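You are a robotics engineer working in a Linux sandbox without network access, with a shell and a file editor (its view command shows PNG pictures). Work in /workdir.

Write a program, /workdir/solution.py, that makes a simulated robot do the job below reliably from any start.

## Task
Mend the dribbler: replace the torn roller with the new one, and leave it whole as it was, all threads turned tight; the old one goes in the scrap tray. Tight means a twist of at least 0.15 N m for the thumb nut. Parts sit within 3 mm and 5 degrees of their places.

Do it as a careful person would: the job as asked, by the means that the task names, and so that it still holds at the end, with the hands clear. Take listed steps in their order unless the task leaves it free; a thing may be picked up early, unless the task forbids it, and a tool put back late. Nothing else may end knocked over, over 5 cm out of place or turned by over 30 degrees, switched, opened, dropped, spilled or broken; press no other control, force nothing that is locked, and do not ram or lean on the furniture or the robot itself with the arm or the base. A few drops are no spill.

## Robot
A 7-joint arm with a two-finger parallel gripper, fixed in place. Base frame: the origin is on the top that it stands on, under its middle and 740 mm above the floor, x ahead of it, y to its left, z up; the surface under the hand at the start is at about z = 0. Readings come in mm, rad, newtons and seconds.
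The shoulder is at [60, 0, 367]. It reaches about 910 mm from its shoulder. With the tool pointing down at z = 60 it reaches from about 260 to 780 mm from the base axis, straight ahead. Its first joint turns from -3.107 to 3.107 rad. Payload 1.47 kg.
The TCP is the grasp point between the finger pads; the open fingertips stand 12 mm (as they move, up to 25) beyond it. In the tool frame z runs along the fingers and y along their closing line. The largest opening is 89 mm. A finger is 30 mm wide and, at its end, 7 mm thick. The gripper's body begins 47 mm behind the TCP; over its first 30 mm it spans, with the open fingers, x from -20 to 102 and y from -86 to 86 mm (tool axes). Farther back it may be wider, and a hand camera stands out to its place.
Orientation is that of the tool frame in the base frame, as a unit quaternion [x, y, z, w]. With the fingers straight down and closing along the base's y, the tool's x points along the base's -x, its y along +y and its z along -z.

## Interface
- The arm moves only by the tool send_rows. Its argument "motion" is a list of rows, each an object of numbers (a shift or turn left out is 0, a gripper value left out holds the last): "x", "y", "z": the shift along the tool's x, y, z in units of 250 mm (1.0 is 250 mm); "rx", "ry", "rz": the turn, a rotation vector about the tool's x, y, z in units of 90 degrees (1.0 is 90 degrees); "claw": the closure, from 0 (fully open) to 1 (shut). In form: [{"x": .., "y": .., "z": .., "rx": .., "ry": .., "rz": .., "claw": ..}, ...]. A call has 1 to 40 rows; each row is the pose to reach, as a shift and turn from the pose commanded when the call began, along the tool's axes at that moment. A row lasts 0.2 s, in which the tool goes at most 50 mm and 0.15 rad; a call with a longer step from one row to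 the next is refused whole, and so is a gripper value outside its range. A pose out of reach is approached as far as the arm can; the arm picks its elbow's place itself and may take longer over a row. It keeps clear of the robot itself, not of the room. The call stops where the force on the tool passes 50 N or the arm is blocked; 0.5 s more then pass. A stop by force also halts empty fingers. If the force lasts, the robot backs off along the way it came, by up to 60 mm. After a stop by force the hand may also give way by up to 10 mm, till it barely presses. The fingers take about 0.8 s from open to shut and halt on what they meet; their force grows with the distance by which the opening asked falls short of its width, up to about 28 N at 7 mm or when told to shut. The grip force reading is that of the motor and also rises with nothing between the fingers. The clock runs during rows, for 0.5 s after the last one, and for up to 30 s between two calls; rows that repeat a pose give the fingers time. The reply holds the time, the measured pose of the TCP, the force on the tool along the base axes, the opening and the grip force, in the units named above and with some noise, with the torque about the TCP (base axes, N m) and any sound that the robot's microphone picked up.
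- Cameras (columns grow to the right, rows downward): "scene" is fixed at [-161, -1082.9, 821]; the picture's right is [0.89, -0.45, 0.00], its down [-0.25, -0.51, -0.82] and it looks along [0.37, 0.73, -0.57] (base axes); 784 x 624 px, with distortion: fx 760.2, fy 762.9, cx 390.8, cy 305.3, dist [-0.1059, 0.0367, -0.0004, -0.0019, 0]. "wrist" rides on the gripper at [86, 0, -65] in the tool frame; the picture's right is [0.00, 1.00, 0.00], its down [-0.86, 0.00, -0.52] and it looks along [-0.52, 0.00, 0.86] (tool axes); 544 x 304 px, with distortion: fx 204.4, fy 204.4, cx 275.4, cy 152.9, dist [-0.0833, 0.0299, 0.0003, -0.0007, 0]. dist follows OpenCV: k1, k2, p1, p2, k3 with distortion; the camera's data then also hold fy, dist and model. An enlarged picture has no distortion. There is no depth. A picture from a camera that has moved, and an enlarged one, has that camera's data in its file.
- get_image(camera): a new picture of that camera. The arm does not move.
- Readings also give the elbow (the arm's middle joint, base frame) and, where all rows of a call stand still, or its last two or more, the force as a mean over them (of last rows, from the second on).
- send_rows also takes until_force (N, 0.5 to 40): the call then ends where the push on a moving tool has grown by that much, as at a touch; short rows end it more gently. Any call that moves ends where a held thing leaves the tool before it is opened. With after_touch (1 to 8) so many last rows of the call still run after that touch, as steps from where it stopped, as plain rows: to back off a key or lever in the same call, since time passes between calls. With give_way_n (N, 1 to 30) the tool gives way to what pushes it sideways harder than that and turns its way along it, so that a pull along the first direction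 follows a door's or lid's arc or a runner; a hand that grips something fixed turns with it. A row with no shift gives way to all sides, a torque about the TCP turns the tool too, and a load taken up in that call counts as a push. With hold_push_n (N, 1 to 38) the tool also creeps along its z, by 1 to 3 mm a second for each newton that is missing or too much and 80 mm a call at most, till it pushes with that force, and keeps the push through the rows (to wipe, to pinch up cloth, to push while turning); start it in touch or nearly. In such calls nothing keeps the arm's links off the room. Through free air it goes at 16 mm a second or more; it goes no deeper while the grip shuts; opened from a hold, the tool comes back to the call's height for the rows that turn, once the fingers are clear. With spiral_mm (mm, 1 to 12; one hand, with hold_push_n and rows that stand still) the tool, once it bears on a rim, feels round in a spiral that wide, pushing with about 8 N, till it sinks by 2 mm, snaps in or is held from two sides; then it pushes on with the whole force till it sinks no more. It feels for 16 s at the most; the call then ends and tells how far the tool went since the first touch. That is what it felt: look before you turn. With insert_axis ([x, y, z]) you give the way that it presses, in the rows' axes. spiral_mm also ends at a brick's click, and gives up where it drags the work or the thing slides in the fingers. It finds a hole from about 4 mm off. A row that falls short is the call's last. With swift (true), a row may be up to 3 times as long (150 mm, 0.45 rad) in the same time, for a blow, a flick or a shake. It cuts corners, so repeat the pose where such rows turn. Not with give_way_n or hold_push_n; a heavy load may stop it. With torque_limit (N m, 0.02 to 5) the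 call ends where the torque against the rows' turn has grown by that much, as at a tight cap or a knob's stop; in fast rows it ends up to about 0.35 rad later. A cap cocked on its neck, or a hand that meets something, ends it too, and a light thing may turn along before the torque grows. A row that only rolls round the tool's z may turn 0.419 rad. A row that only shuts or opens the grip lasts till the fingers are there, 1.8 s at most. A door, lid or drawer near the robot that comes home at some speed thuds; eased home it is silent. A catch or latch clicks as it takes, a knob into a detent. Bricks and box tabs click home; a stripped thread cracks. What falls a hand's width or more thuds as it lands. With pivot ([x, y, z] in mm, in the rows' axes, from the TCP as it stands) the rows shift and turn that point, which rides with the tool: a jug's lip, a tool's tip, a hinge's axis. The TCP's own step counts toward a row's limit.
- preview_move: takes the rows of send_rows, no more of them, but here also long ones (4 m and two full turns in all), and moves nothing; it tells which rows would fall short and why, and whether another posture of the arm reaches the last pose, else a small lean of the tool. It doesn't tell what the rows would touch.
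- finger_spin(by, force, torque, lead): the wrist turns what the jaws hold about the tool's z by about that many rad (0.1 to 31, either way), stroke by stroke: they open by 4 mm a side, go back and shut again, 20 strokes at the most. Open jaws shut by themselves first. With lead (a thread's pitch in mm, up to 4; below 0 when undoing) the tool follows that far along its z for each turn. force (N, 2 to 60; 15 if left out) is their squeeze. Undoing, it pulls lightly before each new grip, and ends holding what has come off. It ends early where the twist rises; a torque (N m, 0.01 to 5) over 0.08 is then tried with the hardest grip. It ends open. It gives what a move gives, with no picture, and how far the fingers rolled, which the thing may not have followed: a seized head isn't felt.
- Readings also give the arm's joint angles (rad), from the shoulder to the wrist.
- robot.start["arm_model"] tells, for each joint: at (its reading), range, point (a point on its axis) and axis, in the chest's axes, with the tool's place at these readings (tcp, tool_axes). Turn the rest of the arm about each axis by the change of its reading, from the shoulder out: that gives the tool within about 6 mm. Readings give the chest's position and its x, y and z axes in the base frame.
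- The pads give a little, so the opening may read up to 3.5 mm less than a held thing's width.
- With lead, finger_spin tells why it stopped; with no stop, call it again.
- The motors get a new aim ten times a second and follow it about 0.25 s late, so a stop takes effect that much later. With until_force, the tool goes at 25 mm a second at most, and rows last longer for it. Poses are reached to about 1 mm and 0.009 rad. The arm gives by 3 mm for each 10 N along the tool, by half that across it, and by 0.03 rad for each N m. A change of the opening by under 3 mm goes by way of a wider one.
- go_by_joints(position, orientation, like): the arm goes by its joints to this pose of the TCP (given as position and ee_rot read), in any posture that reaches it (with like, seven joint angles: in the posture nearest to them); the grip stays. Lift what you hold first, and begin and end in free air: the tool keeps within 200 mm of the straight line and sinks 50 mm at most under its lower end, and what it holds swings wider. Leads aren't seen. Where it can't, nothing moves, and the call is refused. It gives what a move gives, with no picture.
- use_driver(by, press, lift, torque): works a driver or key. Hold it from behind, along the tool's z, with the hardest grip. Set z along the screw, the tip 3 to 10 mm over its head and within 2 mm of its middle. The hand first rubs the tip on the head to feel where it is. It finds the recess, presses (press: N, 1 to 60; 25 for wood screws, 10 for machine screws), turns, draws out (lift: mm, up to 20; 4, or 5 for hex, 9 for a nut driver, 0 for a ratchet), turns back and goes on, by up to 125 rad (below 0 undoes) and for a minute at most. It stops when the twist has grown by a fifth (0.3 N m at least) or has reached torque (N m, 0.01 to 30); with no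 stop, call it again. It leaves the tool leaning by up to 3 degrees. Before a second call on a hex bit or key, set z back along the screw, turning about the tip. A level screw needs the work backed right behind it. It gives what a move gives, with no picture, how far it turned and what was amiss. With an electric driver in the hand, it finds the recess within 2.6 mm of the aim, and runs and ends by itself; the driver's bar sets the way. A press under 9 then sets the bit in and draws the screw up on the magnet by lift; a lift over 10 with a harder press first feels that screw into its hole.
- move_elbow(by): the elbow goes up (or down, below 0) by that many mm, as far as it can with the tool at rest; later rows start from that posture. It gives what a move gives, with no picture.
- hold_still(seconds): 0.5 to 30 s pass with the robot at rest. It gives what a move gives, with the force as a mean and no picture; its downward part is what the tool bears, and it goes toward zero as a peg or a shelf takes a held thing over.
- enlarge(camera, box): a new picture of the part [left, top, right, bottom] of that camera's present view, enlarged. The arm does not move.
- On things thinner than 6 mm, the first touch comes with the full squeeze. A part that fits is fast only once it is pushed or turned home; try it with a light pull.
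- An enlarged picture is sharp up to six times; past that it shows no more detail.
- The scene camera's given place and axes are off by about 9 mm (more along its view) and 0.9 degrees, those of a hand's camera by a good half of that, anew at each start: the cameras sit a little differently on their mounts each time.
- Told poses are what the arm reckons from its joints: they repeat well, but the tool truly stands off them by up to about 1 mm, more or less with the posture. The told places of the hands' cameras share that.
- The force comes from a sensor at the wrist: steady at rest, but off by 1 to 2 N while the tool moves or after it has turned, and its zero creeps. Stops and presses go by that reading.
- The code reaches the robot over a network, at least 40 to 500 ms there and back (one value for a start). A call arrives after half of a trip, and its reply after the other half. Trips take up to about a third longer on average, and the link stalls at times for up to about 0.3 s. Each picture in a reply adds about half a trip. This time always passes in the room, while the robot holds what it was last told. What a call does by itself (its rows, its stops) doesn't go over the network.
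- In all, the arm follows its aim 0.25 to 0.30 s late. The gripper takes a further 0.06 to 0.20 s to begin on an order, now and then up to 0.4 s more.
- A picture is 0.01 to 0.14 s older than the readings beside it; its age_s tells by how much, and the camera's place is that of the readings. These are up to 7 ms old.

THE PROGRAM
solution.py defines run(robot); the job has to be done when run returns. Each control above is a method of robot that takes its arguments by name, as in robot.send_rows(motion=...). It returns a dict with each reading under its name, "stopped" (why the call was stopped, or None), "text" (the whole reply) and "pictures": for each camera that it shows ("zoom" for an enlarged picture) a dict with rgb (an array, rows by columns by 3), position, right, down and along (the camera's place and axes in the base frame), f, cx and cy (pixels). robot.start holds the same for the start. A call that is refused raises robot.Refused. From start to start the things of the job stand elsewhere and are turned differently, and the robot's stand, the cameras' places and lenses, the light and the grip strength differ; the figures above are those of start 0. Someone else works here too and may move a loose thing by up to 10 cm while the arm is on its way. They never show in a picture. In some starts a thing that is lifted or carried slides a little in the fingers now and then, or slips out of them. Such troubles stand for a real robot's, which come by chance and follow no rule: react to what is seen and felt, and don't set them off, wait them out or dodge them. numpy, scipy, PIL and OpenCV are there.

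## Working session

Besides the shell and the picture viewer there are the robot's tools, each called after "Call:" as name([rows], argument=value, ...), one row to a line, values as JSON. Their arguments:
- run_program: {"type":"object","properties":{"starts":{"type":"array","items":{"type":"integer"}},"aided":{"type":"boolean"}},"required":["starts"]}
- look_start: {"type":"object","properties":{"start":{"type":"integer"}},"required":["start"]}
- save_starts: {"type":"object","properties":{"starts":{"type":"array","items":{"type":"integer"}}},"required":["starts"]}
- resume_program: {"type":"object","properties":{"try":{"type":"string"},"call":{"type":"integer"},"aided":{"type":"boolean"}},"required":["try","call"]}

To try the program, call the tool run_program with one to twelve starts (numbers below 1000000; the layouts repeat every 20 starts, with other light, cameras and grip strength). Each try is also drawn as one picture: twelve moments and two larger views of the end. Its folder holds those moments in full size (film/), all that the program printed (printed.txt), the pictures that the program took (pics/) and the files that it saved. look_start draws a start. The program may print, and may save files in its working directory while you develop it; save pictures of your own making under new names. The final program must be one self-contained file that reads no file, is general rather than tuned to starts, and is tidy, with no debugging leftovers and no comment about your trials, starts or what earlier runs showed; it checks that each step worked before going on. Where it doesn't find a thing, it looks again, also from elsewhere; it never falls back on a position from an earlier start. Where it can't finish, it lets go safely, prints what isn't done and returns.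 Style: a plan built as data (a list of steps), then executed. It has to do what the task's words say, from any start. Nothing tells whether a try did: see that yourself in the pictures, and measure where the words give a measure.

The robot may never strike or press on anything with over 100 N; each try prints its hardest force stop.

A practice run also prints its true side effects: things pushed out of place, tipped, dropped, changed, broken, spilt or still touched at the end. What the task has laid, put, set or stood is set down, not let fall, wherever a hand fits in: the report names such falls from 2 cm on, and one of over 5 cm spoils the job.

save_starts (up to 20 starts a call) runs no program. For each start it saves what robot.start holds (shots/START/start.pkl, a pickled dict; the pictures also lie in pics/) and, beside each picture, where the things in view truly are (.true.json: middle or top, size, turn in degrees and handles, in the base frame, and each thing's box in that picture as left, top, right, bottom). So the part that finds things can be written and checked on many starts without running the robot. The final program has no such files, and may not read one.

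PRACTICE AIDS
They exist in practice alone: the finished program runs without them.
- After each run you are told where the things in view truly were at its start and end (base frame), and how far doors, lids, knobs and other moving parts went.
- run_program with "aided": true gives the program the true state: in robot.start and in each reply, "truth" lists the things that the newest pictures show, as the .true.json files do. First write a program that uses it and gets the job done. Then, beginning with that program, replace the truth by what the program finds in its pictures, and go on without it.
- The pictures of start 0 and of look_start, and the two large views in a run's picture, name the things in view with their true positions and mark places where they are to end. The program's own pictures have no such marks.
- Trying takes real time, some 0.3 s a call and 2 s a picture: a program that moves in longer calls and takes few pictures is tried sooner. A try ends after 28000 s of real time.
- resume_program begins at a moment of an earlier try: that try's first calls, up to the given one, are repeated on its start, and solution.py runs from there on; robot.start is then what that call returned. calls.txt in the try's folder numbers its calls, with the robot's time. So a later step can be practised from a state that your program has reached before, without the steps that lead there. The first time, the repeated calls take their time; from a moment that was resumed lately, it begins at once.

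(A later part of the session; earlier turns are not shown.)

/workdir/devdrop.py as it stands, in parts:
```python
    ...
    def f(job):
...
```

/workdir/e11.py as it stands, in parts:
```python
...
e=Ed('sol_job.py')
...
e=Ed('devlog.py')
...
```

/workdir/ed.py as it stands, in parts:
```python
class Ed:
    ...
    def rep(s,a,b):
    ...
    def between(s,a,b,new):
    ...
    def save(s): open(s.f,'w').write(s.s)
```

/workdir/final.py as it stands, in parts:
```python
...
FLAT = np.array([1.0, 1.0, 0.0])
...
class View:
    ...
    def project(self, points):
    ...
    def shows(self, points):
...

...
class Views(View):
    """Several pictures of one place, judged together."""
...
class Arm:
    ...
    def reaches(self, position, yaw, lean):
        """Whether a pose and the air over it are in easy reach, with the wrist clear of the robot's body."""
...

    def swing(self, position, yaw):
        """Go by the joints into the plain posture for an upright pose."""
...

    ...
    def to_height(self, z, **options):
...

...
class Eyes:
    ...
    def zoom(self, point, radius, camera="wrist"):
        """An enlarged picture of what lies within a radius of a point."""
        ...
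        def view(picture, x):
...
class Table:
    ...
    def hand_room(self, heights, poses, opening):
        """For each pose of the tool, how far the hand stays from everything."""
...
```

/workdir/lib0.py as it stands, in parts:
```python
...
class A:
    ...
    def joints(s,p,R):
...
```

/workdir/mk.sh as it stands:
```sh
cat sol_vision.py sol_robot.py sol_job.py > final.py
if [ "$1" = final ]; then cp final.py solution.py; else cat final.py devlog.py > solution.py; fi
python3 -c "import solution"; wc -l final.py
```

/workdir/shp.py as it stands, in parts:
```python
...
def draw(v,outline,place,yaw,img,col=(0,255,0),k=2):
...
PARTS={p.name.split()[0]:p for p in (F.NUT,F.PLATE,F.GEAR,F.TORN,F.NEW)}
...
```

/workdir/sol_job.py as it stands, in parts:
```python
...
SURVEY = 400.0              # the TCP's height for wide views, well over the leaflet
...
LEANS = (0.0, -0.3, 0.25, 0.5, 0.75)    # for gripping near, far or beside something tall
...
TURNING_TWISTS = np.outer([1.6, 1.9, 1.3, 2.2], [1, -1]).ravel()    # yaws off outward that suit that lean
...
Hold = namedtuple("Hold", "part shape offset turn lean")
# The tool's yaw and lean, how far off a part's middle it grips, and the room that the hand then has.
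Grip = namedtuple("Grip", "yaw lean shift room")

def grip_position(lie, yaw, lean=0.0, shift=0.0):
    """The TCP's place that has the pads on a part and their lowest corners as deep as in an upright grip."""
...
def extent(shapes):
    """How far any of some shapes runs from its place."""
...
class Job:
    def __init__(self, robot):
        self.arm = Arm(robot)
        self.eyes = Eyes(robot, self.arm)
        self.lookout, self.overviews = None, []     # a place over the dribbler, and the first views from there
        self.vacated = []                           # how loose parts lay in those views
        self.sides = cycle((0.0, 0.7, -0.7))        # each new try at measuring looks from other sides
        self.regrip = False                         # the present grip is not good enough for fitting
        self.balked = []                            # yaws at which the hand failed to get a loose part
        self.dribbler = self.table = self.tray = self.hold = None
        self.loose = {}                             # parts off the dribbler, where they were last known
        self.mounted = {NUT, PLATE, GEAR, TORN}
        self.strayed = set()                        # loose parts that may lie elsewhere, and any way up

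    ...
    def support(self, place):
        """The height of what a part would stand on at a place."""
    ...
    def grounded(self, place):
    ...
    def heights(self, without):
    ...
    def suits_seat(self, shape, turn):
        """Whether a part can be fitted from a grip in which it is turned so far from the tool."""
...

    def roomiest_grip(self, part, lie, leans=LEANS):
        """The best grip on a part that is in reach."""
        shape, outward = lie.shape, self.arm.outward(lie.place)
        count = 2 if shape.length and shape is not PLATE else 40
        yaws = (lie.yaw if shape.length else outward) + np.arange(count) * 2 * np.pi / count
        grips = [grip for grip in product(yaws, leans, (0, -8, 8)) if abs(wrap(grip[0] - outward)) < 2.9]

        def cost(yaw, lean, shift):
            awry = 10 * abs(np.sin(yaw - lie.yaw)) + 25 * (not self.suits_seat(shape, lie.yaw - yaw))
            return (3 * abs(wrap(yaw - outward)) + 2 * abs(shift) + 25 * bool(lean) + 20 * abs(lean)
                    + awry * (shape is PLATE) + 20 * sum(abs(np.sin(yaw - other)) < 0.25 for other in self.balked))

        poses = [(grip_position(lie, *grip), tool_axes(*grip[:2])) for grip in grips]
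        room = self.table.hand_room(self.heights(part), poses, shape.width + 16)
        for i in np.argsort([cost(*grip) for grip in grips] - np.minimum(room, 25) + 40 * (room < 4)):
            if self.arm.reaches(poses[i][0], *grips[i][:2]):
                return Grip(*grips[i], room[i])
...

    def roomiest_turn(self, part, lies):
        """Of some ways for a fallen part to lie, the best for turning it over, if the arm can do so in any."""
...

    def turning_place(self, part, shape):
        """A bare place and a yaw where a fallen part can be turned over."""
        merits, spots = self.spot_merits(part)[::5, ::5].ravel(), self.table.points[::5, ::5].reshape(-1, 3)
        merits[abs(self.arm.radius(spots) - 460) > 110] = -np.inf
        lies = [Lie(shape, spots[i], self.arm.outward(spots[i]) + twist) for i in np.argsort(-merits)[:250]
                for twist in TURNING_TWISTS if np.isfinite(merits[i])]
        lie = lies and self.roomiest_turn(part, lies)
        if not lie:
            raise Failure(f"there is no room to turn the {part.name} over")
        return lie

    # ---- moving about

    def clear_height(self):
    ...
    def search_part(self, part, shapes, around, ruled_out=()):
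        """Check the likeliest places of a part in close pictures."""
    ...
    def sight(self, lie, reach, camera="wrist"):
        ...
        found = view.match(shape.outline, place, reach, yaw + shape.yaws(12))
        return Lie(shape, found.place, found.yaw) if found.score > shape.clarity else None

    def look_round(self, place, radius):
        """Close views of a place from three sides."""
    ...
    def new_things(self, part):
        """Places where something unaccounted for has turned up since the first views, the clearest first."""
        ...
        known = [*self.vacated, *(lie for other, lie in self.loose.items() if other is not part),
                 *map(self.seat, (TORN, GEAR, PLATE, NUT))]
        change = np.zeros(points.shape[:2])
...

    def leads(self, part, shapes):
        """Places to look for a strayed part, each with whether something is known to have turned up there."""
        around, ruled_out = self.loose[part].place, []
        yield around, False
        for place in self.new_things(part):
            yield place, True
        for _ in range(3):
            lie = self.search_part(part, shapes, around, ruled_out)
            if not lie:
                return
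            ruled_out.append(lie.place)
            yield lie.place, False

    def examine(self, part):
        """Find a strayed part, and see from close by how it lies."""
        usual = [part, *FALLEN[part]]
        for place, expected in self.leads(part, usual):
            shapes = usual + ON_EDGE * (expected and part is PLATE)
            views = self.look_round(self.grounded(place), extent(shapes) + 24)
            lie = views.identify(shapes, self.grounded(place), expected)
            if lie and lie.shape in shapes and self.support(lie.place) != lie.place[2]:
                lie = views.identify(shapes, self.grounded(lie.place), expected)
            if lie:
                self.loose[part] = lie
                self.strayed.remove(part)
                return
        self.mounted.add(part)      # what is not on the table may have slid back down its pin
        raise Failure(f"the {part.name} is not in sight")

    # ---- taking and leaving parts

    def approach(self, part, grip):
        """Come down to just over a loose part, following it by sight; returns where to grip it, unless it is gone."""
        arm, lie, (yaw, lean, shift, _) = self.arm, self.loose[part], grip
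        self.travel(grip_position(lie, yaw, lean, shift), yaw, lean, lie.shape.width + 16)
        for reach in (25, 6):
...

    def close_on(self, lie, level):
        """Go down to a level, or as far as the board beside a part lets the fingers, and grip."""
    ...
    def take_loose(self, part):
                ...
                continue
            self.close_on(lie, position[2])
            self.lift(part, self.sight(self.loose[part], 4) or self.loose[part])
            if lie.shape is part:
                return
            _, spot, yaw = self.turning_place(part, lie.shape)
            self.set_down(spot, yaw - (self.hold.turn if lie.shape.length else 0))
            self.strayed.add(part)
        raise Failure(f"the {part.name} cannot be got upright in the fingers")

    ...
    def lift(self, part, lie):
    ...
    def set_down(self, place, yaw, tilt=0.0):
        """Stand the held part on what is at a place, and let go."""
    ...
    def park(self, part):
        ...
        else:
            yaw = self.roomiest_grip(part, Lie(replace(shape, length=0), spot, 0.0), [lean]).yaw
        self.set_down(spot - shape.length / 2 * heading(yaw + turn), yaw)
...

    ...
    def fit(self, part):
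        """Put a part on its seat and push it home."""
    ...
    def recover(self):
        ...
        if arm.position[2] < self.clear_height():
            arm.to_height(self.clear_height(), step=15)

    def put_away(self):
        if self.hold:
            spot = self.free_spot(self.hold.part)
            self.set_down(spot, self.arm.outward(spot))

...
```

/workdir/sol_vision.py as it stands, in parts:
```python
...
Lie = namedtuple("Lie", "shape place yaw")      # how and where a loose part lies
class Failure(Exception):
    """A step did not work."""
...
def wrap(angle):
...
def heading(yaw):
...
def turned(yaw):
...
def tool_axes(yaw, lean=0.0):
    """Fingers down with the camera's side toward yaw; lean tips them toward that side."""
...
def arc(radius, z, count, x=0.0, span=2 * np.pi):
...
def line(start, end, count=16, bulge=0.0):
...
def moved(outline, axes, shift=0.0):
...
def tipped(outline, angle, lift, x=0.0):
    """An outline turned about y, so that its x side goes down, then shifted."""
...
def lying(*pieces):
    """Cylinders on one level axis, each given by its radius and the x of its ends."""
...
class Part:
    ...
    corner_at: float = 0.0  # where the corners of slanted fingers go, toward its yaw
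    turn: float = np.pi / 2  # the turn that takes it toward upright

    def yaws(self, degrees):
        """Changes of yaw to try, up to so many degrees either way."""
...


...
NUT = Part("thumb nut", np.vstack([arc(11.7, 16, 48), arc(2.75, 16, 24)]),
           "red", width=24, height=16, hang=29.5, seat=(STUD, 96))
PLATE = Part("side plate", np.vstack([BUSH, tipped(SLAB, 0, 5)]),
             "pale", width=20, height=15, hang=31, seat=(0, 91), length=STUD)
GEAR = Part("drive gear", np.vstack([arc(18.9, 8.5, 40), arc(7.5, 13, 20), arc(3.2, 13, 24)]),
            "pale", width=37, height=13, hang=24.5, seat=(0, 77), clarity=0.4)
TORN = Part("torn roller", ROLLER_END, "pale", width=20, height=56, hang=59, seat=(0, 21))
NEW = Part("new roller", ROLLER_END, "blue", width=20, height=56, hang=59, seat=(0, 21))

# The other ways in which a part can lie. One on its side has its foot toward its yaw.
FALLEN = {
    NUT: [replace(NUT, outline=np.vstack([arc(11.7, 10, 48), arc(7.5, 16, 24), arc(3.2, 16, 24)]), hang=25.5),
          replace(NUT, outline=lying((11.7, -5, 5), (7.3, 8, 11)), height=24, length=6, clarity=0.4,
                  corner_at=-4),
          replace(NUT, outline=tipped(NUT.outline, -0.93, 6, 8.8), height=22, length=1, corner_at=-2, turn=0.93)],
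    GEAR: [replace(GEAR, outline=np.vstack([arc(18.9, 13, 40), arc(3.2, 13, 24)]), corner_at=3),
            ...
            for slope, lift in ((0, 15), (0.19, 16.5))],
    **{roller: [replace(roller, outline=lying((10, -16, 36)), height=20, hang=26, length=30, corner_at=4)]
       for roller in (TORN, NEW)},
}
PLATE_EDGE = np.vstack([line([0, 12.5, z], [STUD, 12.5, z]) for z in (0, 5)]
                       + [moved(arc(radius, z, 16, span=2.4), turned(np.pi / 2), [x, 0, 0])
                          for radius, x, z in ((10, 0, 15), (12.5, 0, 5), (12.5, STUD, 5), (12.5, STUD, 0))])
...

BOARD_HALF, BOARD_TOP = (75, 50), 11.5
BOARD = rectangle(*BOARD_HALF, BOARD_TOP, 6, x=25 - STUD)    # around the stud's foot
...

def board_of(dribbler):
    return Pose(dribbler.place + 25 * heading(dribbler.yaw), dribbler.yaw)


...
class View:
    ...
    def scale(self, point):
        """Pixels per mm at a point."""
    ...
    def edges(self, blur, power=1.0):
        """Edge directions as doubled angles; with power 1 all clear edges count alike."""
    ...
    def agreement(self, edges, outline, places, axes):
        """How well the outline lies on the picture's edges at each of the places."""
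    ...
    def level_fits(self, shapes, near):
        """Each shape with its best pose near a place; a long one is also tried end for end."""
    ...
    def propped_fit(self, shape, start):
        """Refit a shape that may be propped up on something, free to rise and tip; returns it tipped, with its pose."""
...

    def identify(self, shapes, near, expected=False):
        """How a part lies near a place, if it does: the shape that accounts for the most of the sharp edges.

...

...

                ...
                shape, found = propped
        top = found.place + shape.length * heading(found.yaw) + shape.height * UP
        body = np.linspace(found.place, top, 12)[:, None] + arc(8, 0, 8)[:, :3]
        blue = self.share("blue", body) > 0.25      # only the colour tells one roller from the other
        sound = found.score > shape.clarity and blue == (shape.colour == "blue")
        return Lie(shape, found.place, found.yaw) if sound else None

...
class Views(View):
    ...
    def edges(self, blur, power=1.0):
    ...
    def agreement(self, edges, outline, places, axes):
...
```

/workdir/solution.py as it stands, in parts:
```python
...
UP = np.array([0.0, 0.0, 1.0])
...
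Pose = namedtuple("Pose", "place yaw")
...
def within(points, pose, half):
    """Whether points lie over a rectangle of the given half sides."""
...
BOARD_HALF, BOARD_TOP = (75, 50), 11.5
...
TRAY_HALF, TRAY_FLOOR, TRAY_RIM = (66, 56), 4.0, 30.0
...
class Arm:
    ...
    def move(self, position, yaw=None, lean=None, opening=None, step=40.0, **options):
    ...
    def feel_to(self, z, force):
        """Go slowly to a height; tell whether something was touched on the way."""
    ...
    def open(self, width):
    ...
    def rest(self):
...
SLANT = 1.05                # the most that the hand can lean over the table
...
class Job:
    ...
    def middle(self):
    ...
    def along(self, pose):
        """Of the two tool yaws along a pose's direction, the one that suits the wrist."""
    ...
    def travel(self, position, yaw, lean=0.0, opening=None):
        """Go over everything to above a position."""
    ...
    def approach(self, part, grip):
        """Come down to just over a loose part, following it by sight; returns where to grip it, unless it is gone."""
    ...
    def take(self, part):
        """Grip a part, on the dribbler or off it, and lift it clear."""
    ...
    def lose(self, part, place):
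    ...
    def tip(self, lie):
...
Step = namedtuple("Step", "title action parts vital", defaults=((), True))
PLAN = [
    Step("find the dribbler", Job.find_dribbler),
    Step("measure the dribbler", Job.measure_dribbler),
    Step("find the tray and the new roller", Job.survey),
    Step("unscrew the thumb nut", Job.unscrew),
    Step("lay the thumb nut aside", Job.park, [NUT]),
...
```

```bash
cd /workdir; mkdir -p bak/c8; cp sol_*.py bak/c8/; cat > e20.py <<'E'
from ed import Ed
v=Ed('sol_vision.py')
v.rep('''    turn: float = np.pi / 2  # the turn that takes it toward upright
''','''    turn: float = np.pi / 2  # the turn that takes it toward upright
    span: float = 0.0       # from end to end, if it can also be gripped so
''')
v.rep('''    **{roller: [replace(roller, outline=lying((10, -16, 36)), height=20, hang=26, length=30, corner_at=4)]
''','''    **{roller: [replace(roller, outline=lying((10, -16, 36)), height=20, hang=26, length=30, corner_at=4, span=56)]
''')
v.between('PLATE_EDGE = ','BOARD_HALF, BOARD_TOP','''PLATE_EDGE = np.vstack([line([12.5, -24, z], [12.5, 24, z]) for z in (0, 5)]
                       + [moved(arc(radius, z, 16, span=2.4), np.eye(3), [0, y, 0])
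                          for radius, y, z in ((10, -24, 15), (12.5, -24, 5), (12.5, 24, 5), (12.5, 24, 0))])
ON_EDGE = [replace(PLATE, outline=tipped(PLATE_EDGE, -1.76, 13, 7.5) * [1, side, 1, 1, side, 1, 1],
                   width=73, height=25, hang=21, length=1, clarity=0.6, corner_at=12) for side in (1, -1)]

''')
v.rep('''def board_of(dribbler):
''','''def end_on(lie):
    """The lie of a roller on its side, as it is for fingers at its ends."""
    shape, place, yaw = lie
    outline = moved(shape.outline, turned(-np.pi / 2), [0, 10, 0])
    return Lie(replace(shape, outline=outline, width=shape.span, hang=24, length=1, span=0),
               place + 10 * heading(yaw), yaw + np.pi / 2)


def board_of(dribbler):
''')
v.between('    def identify(self','        top = found.place','''    def identify(self, shapes, near, least=0.0, expected=False):
        """How a part lies near a place, if it does: the shape that accounts for the most of the sharp edges.

        Where the part is expected but no level shape fits well, propped poses are tried too.
        """
        sharp = self.edges(0.3 * self.scale(near), 0.6)

        def merit(fit):
            outline, (place, yaw, _) = fit[0].outline, fit[1]
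            return self.agreement(sharp, outline, place[None], turned(yaw))[0] * np.sqrt(len(outline))

        fits = list(self.level_fits(shapes, near))
        shape, found = max(fits, key=merit)
        if expected and found.score < 0.8:
            propped = max((self.propped_fit(*fit) for fit in fits), key=merit)
            if merit(propped) > 1.3 * merit((shape, found)):
                shape, found = propped
''')
v.rep("sound = found.score > shape.clarity and blue","sound = found.score > max(shape.clarity, least) and blue")
v.save()

j=Ed('sol_job.py')
j.rep('''# The tool's yaw and lean, how far off a part's middle it grips, and the room that the hand then has.
Grip = namedtuple("Grip", "yaw lean shift room")''','''# How a part lies, the tool's yaw and lean, how far off the middle it grips, and the room that the hand then has.
Grip = namedtuple("Grip", "lie yaw lean shift room")''')
j.between('    def roomiest_grip(','    def roomiest_turn(','''    def grips_on(self, part, lie, leans):
        shape, outward = lie.shape, self.arm.outward(lie.place)
        count = 2 if shape.length and shape is not PLATE else 40
        yaws = (lie.yaw if shape.length else outward) + np.arange(count) * 2 * np.pi / count
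        ways = [way for way in product(yaws, leans, (0, -8, 8)) if abs(wrap(way[0] - outward)) < 2.9]
        poses = [(grip_position(lie, *way), tool_axes(*way[:2])) for way in ways]
        rooms = self.table.hand_room(self.heights(part), poses, shape.width + 16)
        return [Grip(lie, *way, room) for way, room in zip(ways, rooms)]

    def grip_cost(self, grip):
        (shape, place, facing), yaw, lean, shift, room = grip
        awry = 10 * abs(np.sin(yaw - facing)) + 25 * (not self.suits_seat(shape, facing - yaw))
        balks = sum(abs(np.sin(yaw - other)) < 0.25 for other in self.balked)
        return (3 * abs(wrap(yaw - self.arm.outward(place))) + 2 * abs(shift) + 25 * bool(lean) + 20 * abs(lean)
                + awry * (shape is PLATE) + 20 * balks + 0.4 * shape.width - min(room, 25) + 40 * (room < 4))

    def roomiest_grip(self, part, lie, leans=LEANS):
        """The best grip on a part that is in reach."""
        grips = self.grips_on(part, lie, leans) + (self.grips_on(part, end_on(lie), leans) if lie.shape.span else [])
        for grip in sorted(grips, key=self.grip_cost):
            if self.arm.reaches(grip_position(*grip[:4]), grip.yaw, grip.lean):
                return grip
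        raise Failure(f"the {part.name} is out of reach")

''')
j.rep('''    def turning_place(self, part, shape):
        """A bare place and a yaw where a fallen part can be turned over."""
''','''    def turning_place(self, part, shape, turn):
        """A bare place and a yaw where a fallen part, held at a turn from the tool, can be put and turned over."""
''')
j.rep("for twist in TURNING_TWISTS if np.isfinite(merits[i])]","for twist in TURNING_TWISTS if np.isfinite(merits[i]) and abs(wrap(twist - turn)) < 2.8]")
j.rep('''        return Lie(shape, found.place, found.yaw) if found.score > shape.clarity else None
''','''        least = shape.clarity * (1.0 if shape in PARTS else 0.75)
        return Lie(shape, found.place, found.yaw) if found.score > least else None
''')
j.between('    def leads(self','    # ---- taking and leaving','''    def leads(self, part, shapes):
        """Places to look for a strayed part, with the least fit to believe and whether something turned up there."""
        around, ruled_out = self.loose[part].place, []
        yield around, 0.6, False
        for place in self.new_things(part):
            yield place, 0.0, True
        for _ in range(3):
            lie = self.search_part(part, shapes, around, ruled_out)
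            if not lie:
                return
            ruled_out.append(lie.place)
            yield lie.place, 0.0, False
        yield around, 0.0, True

    def examine(self, part):
        """Find a strayed part, and see from close by how it lies."""
        usual = [part, *FALLEN[part]]
        shapes = usual + ON_EDGE * (part is PLATE)
        for place, least, expected in self.leads(part, usual):
            views = self.look_round(self.grounded(place), extent(shapes) + 24)
            lie = views.identify(shapes, self.grounded(place), least, expected)
            if lie and lie.shape in shapes and self.support(lie.place) != lie.place[2]:
                lie = views.identify(shapes, self.grounded(lie.place), least, expected)
            if lie:
                self.loose[part] = lie
                self.strayed.remove(part)
                return
        self.mounted.add(part)      # what is not on the table may have slid back down its pin
        raise Failure(f"the {part.name} is not in sight")

''')
j.rep('''            if not lie:
                return
            ruled_out.append(lie.place)
            yield lie.place, 0.0, False
        yield around, 0.0, True
''','''            if not lie:
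                break
            ruled_out.append(lie.place)
            yield lie.place, 0.0, False
        yield around, 0.0, True
''')
j.rep('''        arm, lie, (yaw, lean, shift, _) = self.arm, self.loose[part], grip
''','''        arm, (lie, yaw, lean, shift, _) = self.arm, grip
        self.loose[part] = lie
''')
j.rep('''            self.close_on(lie, position[2])
            self.lift(part, self.sight''','''            self.close_on(grip.lie, position[2])
            self.lift(part, self.sight''')
j.rep('''            _, spot, yaw = self.turning_place(part, lie.shape)
            self.set_down(spot, yaw - (self.hold.turn if lie.shape.length else 0))
''','''            turn = lie.yaw - grip.yaw if lie.shape.length else 0.0
            _, spot, yaw = self.turning_place(part, lie.shape, turn)
            self.set_down(spot, yaw - turn)
''')
j.rep("Lie(replace(shape, length=0), spot, 0.0)","Lie(replace(shape, length=0, span=0), spot, 0.0)")
j.rep('''            arm.to_height(self.clear_height(), step=15)

''','''            arm.to_height(self.clear_height(), step=15)
        if self.table and abs(arm.joints[[2, 4]]).max() > 1.5:      # leaning the hand can leave the arm twisted
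            arm.to_height(SURVEY)
            arm.swing(self.lookout, arm.outward(self.lookout))

''')
j.rep("self.mounted = {NUT, PLATE, GEAR, TORN}","self.mounted = set(PARTS) - {NEW}")
j.rep("*map(self.seat, (TORN, GEAR, PLATE, NUT))]","*map(self.seat, PARTS)]")
j.save()
v=Ed('sol_vision.py')
v.rep('''
# The other ways in which''','''PARTS = (NUT, PLATE, GEAR, TORN, NEW)

# The other ways in which''')
v.save()
E
python3 e20.py; sh mk.sh; cat ed.py; cat devtest.py; cat shp.py
```

```text
1550 final.py
class Ed:
    def __init__(s,f): s.f=f; s.s=open(f).read()
    def rep(s,a,b):
        assert s.s.count(a)==1,(s.s.count(a),a)
        s.s=s.s.replace(a,b)
    def between(s,a,b,new):
        assert s.s.count(a)==1,(s.s.count(a),a)
        i=s.s.index(a); j=len(s.s) if b is None else s.s.index(b,i+1)
        s.s=s.s[:i]+new+s.s[j:]
    def save(s): open(s.f,'w').write(s.s)

# ---- test: lay parts the wrong way up, then let the program cope
def tilt_of(job,part):
    job.arm.rest()
    return [(t['tilt'],[int(x) for x in t['centre']]) for t in job.arm.robot.last['truth'] or [] if t['name']==part.name]
def spoil(job, part, times):
    job.take(part)
    _, spot, yaw = job.turning_place(part, FALLEN[part][-1])
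    job.set_down(spot, yaw - (job.hold.turn if part.length else 0))
    p=spot
    for k in range(times):
        if part in (NEW,TORN):
            a=job.arm; job.travel(p,yaw,0,36); a.move(a.aim[0],lean=SLANT); a.move(p+145*UP-16*tool_axes(yaw,SLANT)[:,2]); a.to_height(45)
            a.grip(20); a.to_height(90); a.move(a.aim[0],lean=SLANT-np.pi/2); a.feel_to(15,4); a.open(36); a.to_height(155); a.move(a.aim[0],lean=0)
        else:
            shape = replace(part, corner_at={NUT: -1, GEAR: 2, PLATE: 8}[part], turn=1.92 if part is PLATE else np.pi/2, width=25 if part is PLATE else part.width)
            if k: shape = replace(FALLEN[part][1], corner_at=-3)
            job.tip(Lie(shape, p, yaw))
        t=tilt_of(job,part)
        if t: p=np.array(t[0][1])*FLAT+(0 if k or part is not NUT else -3)*heading(yaw)
    print('spoiled',part.name,t,end='; ')
    job.lose(part, job.middle()+np.r_[np.random.uniform(-60,60,2),0])
_ex=Job.examine
def _e(s,part):
    _ex(s,part); l=s.loose[part]
    print('ex',([part]+FALLEN[part]).index(l.shape),'true',[t[0] for t in tilt_of(s,part)],'n',s.arm.robot.n,end='; ')
Job.examine=_e
def once(part,times):
    done=[]
    def f(job):
        if not done:
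            done.append(1); print(); spoil(job,part,times)
    return Step('spoil '+part.name,f)
def before(title,step): PLAN.insert([p[0] for p in PLAN].index(title),step)
before("put the torn roller in the scrap tray",once(TORN,1))
before("fit the new roller",once(NEW,1))
before("fit the drive gear",once(GEAR,2))
before("fit the side plate",once(PLATE,1))
before("start the thumb nut on its thread",once(NUT,2))
import sys,glob,json,cv2,numpy as np
import final as F
from vis0 import load
def view(f):
    p,T,pos,ax=load(f); j=json.load(open(f[:-4]+'.json'))
    return F.View(p,np.array(j['fix'])),T
def draw(v,outline,place,yaw,img,col=(0,255,0),k=2):
    ax=F.turned(yaw); pts,ways=outline[:,:3]@ax.T,outline[:,3:6]@ax.T
    aside=np.cross(ways,place+pts-v.position); pts=pts+outline[:,6:]*aside/np.linalg.norm(aside,axis=1,keepdims=True)
    for u in v.project(place+pts): cv2.circle(img,(int(round((u[0]+.5)*k)),int(round((u[1]+.5)*k))),2,col,-1)
PARTS={p.name.split()[0]:p for p in (F.NUT,F.PLATE,F.GEAR,F.TORN,F.NEW)}
if __name__=='__main__':
    d=sys.argv[1]; ims=[]
    for a in sys.argv[2:]:
        n,name,idx=a.split(':'); f=glob.glob(f'runs/{d}/p{int(n):03d}*png')[0]
        v,T=view(f); part=PARTS[name]; c=np.array(T[part.name]['centre'],float); shapes=[part]+F.FALLEN[part]
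        R=[v.match(s.outline,c*F.FLAT,30 if part is F.PLATE else 14,F.ALL_ROUND if s.length else [0.],1.3) for s in shapes]
        print(n,name,idx,c,[round(float(r.score),2) for r in R],np.round(R[int(idx)].place-c,1)[:2],round(np.degrees(R[int(idx)].yaw)))
        img=cv2.resize(v.picture['rgb'][:,:,::-1],None,fx=2,fy=2,interpolation=cv2.INTER_CUBIC)
        draw(v,shapes[int(idx)].outline,R[int(idx)].place,R[int(idx)].yaw,img)
        w=img.shape[1]; ims.append(cv2.resize(img[:,w//2-img.shape[0]//2-20:w//2+img.shape[0]//2+20],(520,490)))
    while len(ims)%3: ims.append(ims[0]*0)
    cv2.imwrite('m.png',np.vstack([np.hstack(ims[i:i+3]) for i in range(0,len(ims),3)]))
```

```bash
cd /workdir; python3 - <<'E'
from ed import Ed
j=Ed('sol_job.py'); j.rep("        yield around, 0.0, True\n","        yield around, 0.0, False\n"); j.save()
E
sh mk.sh; cat > edg.py <<'E'
import glob,numpy as np,cv2
from final import *
from shp import view,draw
ims=[]
for d,ns in (('033_start551',(757,762,765)),('033_start510',None),('032_start502',None)):
    fs=sorted(glob.glob(f'runs/{d}/p*look_round.zoom.png'))
    trip=[]
    for i in range(2,len(fs)):
        v,T=view(fs[i]); t=T.get('side plate')
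        if t and t['tilt']==101 and i%3==2 and v.shows(np.array(t['centre'],float)): trip=fs[i-2:i+1]; c=np.array(t['centre'],float)
        if trip and abs(v.project(c)-v.size/2).max()<80: break
    if not trip: continue
    V=Views([view(f)[0] for f in trip]); shapes=[PLATE,*FALLEN[PLATE],*ON_EDGE]
    print(d,trip[-1][-60:],[(shapes.index(s),round(float(f.score),2)) for s,f in V.level_fits(shapes,c*FLAT+[5,-4,0])])
    l=V.identify(shapes,c*FLAT+[5,-4,0],0.6); print(l and (shapes.index(l.shape),np.round(l.place-c,1),l.yaw))
    if l:
      for v in V.views:
        img=cv2.resize(v.picture['rgb'][:,:,::-1],None,fx=1,fy=1); draw(v,l.shape.outline,l.place,l.yaw,img,k=1); ims.append(cv2.resize(img,(520,290)))
cv2.imwrite('m.png',np.vstack([np.hstack(ims[i:i+3]) for i in range(0,len(ims),3)]))
E
time python3 edg.py
```

```text
1550 final.py
033_start551 748_fit.bring.take.take_loose._e.examine.look_round.zoom.png [(0, 0.23), (0, 0.2), (1, 0.27), (1, 0.28), (2, 0.26), (2, 0.2), (3, 0.67), (3, 0.53), (4, 0.54), (4, 0.52)]
(3, array([ -0.5,   0. , -12. ]), np.float64(1.466706673571294))
033_start510 510/p174_park.take.take_loose._e.examine.look_round.zoom.png [(0, 0.25), (0, 0.17), (1, 0.2), (1, 0.19), (2, 0.24), (2, 0.23), (3, 0.72), (3, 0.6), (4, 0.72), (4, 0.64)]
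(4, array([  0.1,  -0.5, -12. ]), np.float64(2.026272207327441))
032_start502 900_fit.bring.take.take_loose._e.examine.look_round.zoom.png [(0, 0.16), (0, 0.11), (1, 0.19), (1, 0.16), (2, 0.2), (2, 0.12), (3, 0.25), (3, 0.19), (4, 0.25), (4, 0.16)]
None
real	1m26.011s
user	1m19.735s
sys	0m3.685s
```

View /workdir/m.png

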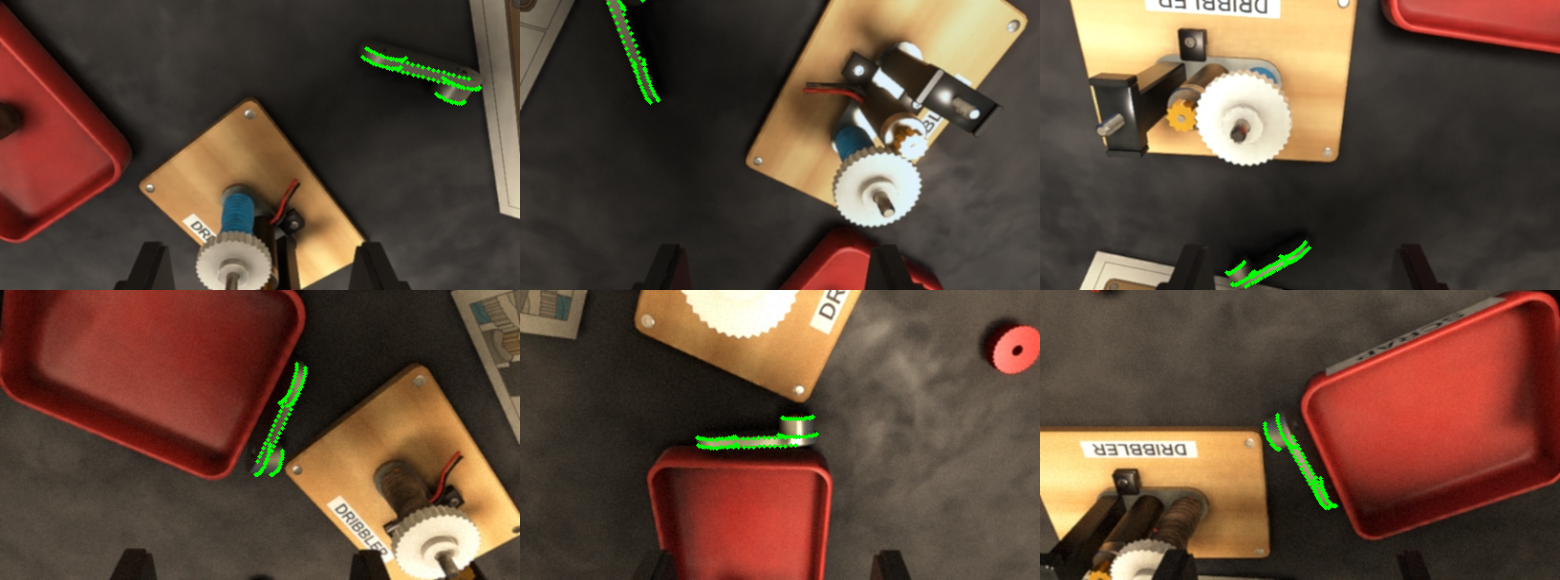

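```bash
cd /workdir; cat > devtest2.py <<'E'

# ---- test: lay parts in awkward places, then let the program cope
def true_of(job,part):
    job.arm.rest()
    return [(t['tilt'],[int(x) for x in (np.array(t['centre'])-job.dribbler.place)@turned(job.dribbler.yaw)]) for t in job.arm.robot.last['truth'] or [] if t['name']==part.name]
def awkward(job, part):
    rng=np.random.default_rng(int(abs(job.dribbler.place[0])*1000)+job.arm.robot.n); a=job.arm
    job.take(part)
    _, p, yaw = job.turning_place(part, FALLEN[part][-1],0.)
    if part is PLATE:
        want=job.along(Pose(p,yaw+np.pi/2)); job.set_down(p-24*heading(want+job.hold.turn),want)
        job.tip(Lie(replace(ON_EDGE[0],corner_at=2),p,yaw))
    else:
        job.set_down(p, yaw)
        job.travel(p,yaw,0,36); a.move(a.aim[0],lean=SLANT); a.move(p+145*UP-16*tool_axes(yaw,SLANT)[:,2]); a.to_height(45)
        a.grip(20); a.to_height(90); a.move(a.aim[0],lean=SLANT-np.pi/2); a.feel_to(15,4); a.open(36); a.to_height(155); a.move(a.aim[0],lean=0)
        job.lose(part,p); job.examine(part); e=end_on(job.loose[part])
        pos=job.approach(part,Grip(e,job.along(Pose(e.place,e.yaw)),0.,8,0)); job.close_on(e,pos[2]); job.lift(part,job.loose[part])
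        for _ in range(99):
            if (part is TORN)==(int(abs(job.dribbler.place[0]))%2==0):
                y=job.dribbler.yaw+np.pi+rng.uniform(-1,1); q=job.dribbler.place+rng.uniform(25,36)*heading(y)+BOARD_TOP*UP
            else:
                k=rng.integers(4); y=job.tray.yaw+k*np.pi/2; q=job.tray.place+(TRAY_HALF[k%2]+12)*heading(y)+rng.uniform(-25,25)*heading(y+np.pi/2)
                if within(q,board_of(job.dribbler),np.add(BOARD_HALF,30)): continue
            pose=(q+8*heading(y)+24*UP,tool_axes(y))
            if a.reaches(pose[0],y,0.) and (q[2]>0 or job.table.hand_room(job.table.fixed,[pose],72)[0]>8): break
        job.set_down(q,y)
    print('\nPUT',part.name,true_of(job,part),a.robot.n,end='; ')
    job.lose(part, job.middle()+np.r_[np.random.uniform(-60,60,2),0])
_ex=Job.examine
def _e(s,part):
    _ex(s,part); l=s.loose[part]; al=[part]+FALLEN[part]+ON_EDGE
    print('ex',al.index(l.shape) if l.shape in al else 'P',[t[0] for t in true_of(s,part)],s.arm.robot.n,end='; ')
Job.examine=_e
_ap=Job.approach
def _a(s,part,g):
    if g.lie.shape is not part: print('w%d l%.2f s%d r%d'%(g.lie.shape.width,g.lean,g.shift,g.room),end=' ')
    return _ap(s,part,g)
Job.approach=_a
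def once(part):
    done=[]
    def f(job):
        if not done:
            done.append(1); awkward(job,part)
    return Step('put '+part.name,f)
def before(title,step): PLAN.insert([p[0] for p in PLAN].index(title),step)
before("put the torn roller in the scrap tray",once(TORN))
before("fit the new roller",once(NEW))
before("fit the side plate",once(PLATE))
del PLAN[[p[0] for p in PLAN].index("start the thumb nut on its thread"):]
E
sh mk.sh; cat devtest2.py >> solution.py; python3 -c "import solution"
```

```text
1550 final.py
```

Call:
run_program(starts=[560,571,574,565], aided=true)

```text
start 560: the program ran to its end; ended at 1359 s after 572 calls; force stops 0; side effects: none; picture: runs/034_start560/film.png
truly, at the start (base frame, mm): new roller middle [286.0, -412.0, 28.0], turned -154.0 degrees; drive gear middle [270.0, -275.0, 84.0], turned -90.0 degrees; side plate middle [270.0, -299.0, 98.0], turned -90.0 degrees; thumb nut middle [270.0, -323.0, 104.0], turned -90.0 degrees; torn roller middle [270.0, -275.0, 49.0], turned -90.0 degrees; scrap tray top [276.0, -35.0, 4.0], turned -102.0 degrees; leaflet middle [505.0, -308.0, 133.0], turned -92.0 degrees; scrap tray middle [276.0, -35.0, 15.0], turned -102.0 degrees
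truly, at the end (base frame, mm): new roller middle [270.0, -275.0, 49.0], turned 138.0 degrees; drive gear middle [270.0, -275.0, 84.0], turned -90.0 degrees; side plate middle [270.0, -299.0, 98.0], turned -90.0 degrees; thumb nut middle [135.0, -299.0, 8.0], turned -31.0 degrees; torn roller middle [309.0, -41.0, 32.0], turned -85.0 degrees; scrap tray top [276.0, -35.0, 4.0], turned -102.0 degrees; leaflet middle [505.0, -308.0, 133.0], turned -92.0 degrees; scrap tray middle [276.0, -35.0, 15.0], turned -102.0 degrees
ex 1 [90] 167; w56 l0.00 s8 r0 
PUT torn roller [(90, [-312, 45, 10])] 183; ex 1 [90] 212; w56 l0.00 s8 r6 ex 1 [90] 237; ex 0 [180] 257; ex 1 [90] 310; w56 l0.00 s8 r0 
PUT new roller [(90, [-31, -4, 22])] 326; ex 1 [90] 353; w56 l0.00 s0 r-4 ex 1 [90] 381; ex 0 [0] 402; 
PUT side plate [(90, [199, -158, 13])] 468; ex 4 [90] 488; ex 2 [169] 509; w25 l0.00 s0 r122 ex 2 [169] 534; ex 0 [0] 555; The dribbler is mended and the torn roller is in the scrap tray.
t 1358.3 calls 572

start 571: the program ran to its end; ended at 2446 s after 1232 calls; force stops 1, the hardest at 50 N; side effects: none; picture: runs/034_start571/film.png
truly, at the start (base frame, mm): new roller middle [550.0, -344.0, 28.0], turned -107.0 degrees; drive gear middle [492.0, -180.0, 84.0], turned -45.0 degrees; side plate middle [508.0, -197.0, 98.0], turned -45.0 degrees; thumb nut middle [525.0, -214.0, 104.0], turned -45.0 degrees; torn roller middle [492.0, -180.0, 49.0], turned -45.0 degrees; scrap tray top [339.0, -146.0, 4.0], turned -49.0 degrees; scrap tray middle [339.0, -146.0, 15.0], turned -49.0 degrees
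truly, at the end (base frame, mm): new roller middle [491.0, -180.0, 49.0], turned 163.0 degrees; drive gear middle [492.0, -180.0, 84.0], turned -41.0 degrees; side plate middle [509.0, -197.0, 98.0], turned -45.0 degrees; thumb nut middle [412.0, -297.0, 8.0], turned 6.0 degrees; torn roller middle [298.0, -196.0, 10.0], turned -139.0 degrees; scrap tray top [341.0, -147.0, 4.0], turned -49.0 degrees; scrap tray middle [341.0, -147.0, 15.0], turned -49.0 degrees; leaflet middle [651.0, 58.0, 133.0], turned -58.0 degrees
ex 1 [90] 167; w56 l0.00 s8 r0 
PUT torn roller [(90, [-126, -147, 10])] 182; ex 1 [90] 212; w56 l0.00 s-8 r6 ex 1 [90] 225; w56 l0.00 s-8 r6 ex 1 [90] 238; w56 l0.00 s-8 r6 ex 1 [90] 252; w56 l0.00 s-8 r6 ex 1 [90] 265; w56 l0.00 s-8 r6 ex 1 [90] 279; w56 l0.00 s-8 r6 ex 1 [90] 292; w56 l0.00 s-8 r6 ex 1 [90] 326; w56 l0.00 s-8 r6 ex 1 [90] 339; w56 l0.00 s-8 r6 put the torn roller in the scrap tray: the torn roller cannot be got upright in the fingers
ex 1 [90] 353; w56 l0.00 s-8 r6 ex 1 [90] 366; w56 l0.00 s-8 r6 ex 1 [90] 379; w56 l0.00 s-8 r6 ex 1 [90] 392; w56 l0.00 s-8 r6 ex 1 [90] 405; w56 l0.00 s-8 r6 ex 1 [90] 439; w56 l0.00 s-8 r6 ex 1 [90] 452; w56 l0.00 s-8 r6 ex 1 [90] 465; w56 l0.00 s-8 r6 ex 1 [90] 478; w56 l0.00 s-8 r6 put the torn roller in the scrap tray: the torn roller cannot be got upright in the fingers
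ex 1 [90] 492; w56 l0.00 s-8 r6 ex 1 [90] 505; w56 l0.00 s-8 r6 ex 1 [90] 518; w56 l0.00 s-8 r6 ex 1 [90] 531; w56 l0.00 s-8 r6 ex 1 [90] 564; w56 l0.00 s-8 r6 ex 1 [90] 597; w56 l0.00 s-8 r6 ex 1 [90] 610; w56 l0.00 s-8 r6 ex 1 [90] 623; w56 l0.00 s-8 r6 ex P [90] 649; w20 l0.00 s8 r-81 put the torn roller in the scrap tray: the hand met something over the torn roller
ex 1 [90] 685; w20 l0.00 s0 r-7 put the torn roller in the scrap tray: the arm was stopped: stopped in row 1: the force on the tool passed its limit at 50 N (the readings are from after the stop); the commanded pose is now the measured one
ex 1 [90] 720; w56 l0.00 s-8 r6 ex 1 [90] 733; w56 l0.00 s-8 r6 ex 1 [90] 746; w56 l0.00 s-8 r7 ex 1 [90] 759; w56 l0.00 s-8 r6 ex 1 [90] 792; w56 l0.00 s-8 r6 ex 1 [90] 825; w56 l0.00 s-8 r7 ex 1 [90] 838; w56 l0.00 s-8 r6 ex 1 [90] 851; w56 l0.00 s-8 r6 ex 1 [90] 864; w56 l0.00 s-8 r6 put the torn roller in the scrap tray: the torn roller cannot be got upright in the fingers
ex 1 [90] 899; w56 l0.00 s-8 r6 ex 1 [90] 912; w56 l0.00 s-8 r6 ex 1 [90] 925; w56 l0.00 s-8 r6 ex 1 [90] 959; w56 l0.00 s-8 r6 ex 1 [90] 972; w56 l0.00 s-8 r6 ex P [90] 997; w20 l0.00 s-8 r-47 ex 1 [90] 1027; w56 l0.00 s-8 r6 ex 1 [90] 1040; w56 l0.00 s-8 r6 ex 1 [90] 1053; w56 l0.00 s-8 r6 put the torn roller in the scrap tray: the torn roller cannot be got upright in the fingers
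put new roller: the part slipped out of the fingers
ex 1 [90] 1096; w20 l0.00 s0 r70 ex 1 [90] 1120; ex 0 [0] 1141; put side plate: the fingers closed to 0 mm instead of 73 mm
ex 0 [0] 1214; Not done: put the torn roller in the scrap tray
t 2445.8 calls 1232

start 574: the program ran to its end; ended at 1131 s after 543 calls; force stops 0; side effects: none; picture: runs/034_start574/film.png
truly, at the start (base frame, mm): new roller middle [452.0, -31.0, 28.0], turned -68.0 degrees; drive gear middle [375.0, 170.0, 84.0], turned 0.0 degrees; side plate middle [399.0, 170.0, 98.0], turned 0.0 degrees; thumb nut middle [423.0, 170.0, 104.0], turned 0.0 degrees; torn roller middle [375.0, 170.0, 49.0], turned 0.0 degrees; scrap tray top [227.0, 184.0, 4.0], turned 7.0 degrees
truly, at the end (base frame, mm): new roller middle [375.0, 170.0, 49.0], turned 116.0 degrees; drive gear middle [375.0, 170.0, 84.0], turned 0.0 degrees; side plate middle [399.0, 170.0, 98.0], turned 0.0 degrees; thumb nut middle [399.0, 35.0, 8.0], turned 48.0 degrees; torn roller middle [602.0, 65.0, 10.0], turned 7.0 degrees; scrap tray top [228.0, 186.0, 4.0], turned 7.0 degrees; scrap tray middle [228.0, 186.0, 15.0], turned 7.0 degrees; leaflet middle [352.0, 384.0, 133.0], turned -1.0 degrees
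ex 1 [90] 167; w56 l0.00 s8 r0 put torn roller: a pose is out of reach
put the torn roller in the scrap tray: the torn roller did not come to rest at the expected height
put the torn roller in the scrap tray: the torn roller did not come to rest at the expected height
put the torn roller in the scrap tray: the torn roller did not come to rest at the expected height
put the torn roller in the scrap tray: the torn roller did not come to rest at the expected height
put the torn roller in the scrap tray: the torn roller did not come to rest at the expected height
put the torn roller in the scrap tray: the torn roller did not come to rest at the expected height
ex 1 [90] 262; w56 l0.00 s8 r0 
PUT new roller [(90, [-24, -27, 22])] 276; ex 1 [90] 306; w56 l0.00 s0 r-3 ex 1 [90] 330; ex 0 [180] 350; 
PUT side plate [(90, [173, -204, 13])] 412; ex 4 [90] 434; w73 l0.00 s0 r34 ex 4 [90] 457; ex 2 [169] 479; w25 l0.00 s0 r91 ex 2 [169] 504; ex 0 [0] 525; Not done: put the torn roller in the scrap tray
t 1131.2 calls 543

start 565: the program ran to its end; ended at 1043 s after 574 calls; force stops 0; side effects: none; picture: runs/034_start565/film.png
truly, at the start (base frame, mm): new roller middle [431.0, -187.0, 28.0], turned -14.0 degrees; drive gear middle [527.0, -145.0, 84.0], turned -45.0 degrees; side plate middle [544.0, -162.0, 98.0], turned -45.0 degrees; thumb nut middle [561.0, -179.0, 104.0], turned -45.0 degrees; torn roller middle [527.0, -145.0, 49.0], turned -45.0 degrees; scrap tray top [409.0, 35.0, 4.0], turned -72.0 degrees; scrap tray middle [409.0, 35.0, 15.0], turned -72.0 degrees
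truly, at the end (base frame, mm): new roller middle [527.0, -145.0, 49.0], turned -42.0 degrees; drive gear middle [527.0, -145.0, 84.0], turned -45.0 degrees; side plate middle [544.0, -162.0, 99.0], turned -45.0 degrees; thumb nut middle [454.0, -268.0, 8.0], turned 19.0 degrees; torn roller middle [410.0, 37.0, 32.0], turned -93.0 degrees; scrap tray top [409.0, 35.0, 4.0], turned -72.0 degrees; scrap tray middle [409.0, 35.0, 15.0], turned -72.0 degrees; leaflet middle [719.0, 71.0, 133.0], turned -51.0 degrees
ex 1 [90] 168; w56 l0.00 s8 r0 
PUT torn roller [(90, [-31, -10, 22])] 184; ex 1 [90] 214; w56 l0.00 s0 r-20 ex 1 [90] 237; ex 0 [0] 257; ex 1 [90] 311; w56 l0.00 s8 r0 
PUT new roller [(90, [-274, 92, 10])] 325; ex 1 [90] 356; w56 l0.00 s8 r6 ex 1 [90] 381; ex 0 [0] 402; 
PUT side plate [(90, [-78, -167, 13])] 467; ex 4 [90] 490; ex 2 [169] 512; w25 l0.00 s0 r110 ex 2 [169] 535; ex 0 [0] 556; The dribbler is mended and the torn roller is in the scrap tray.
t 1043.0 calls 574
```

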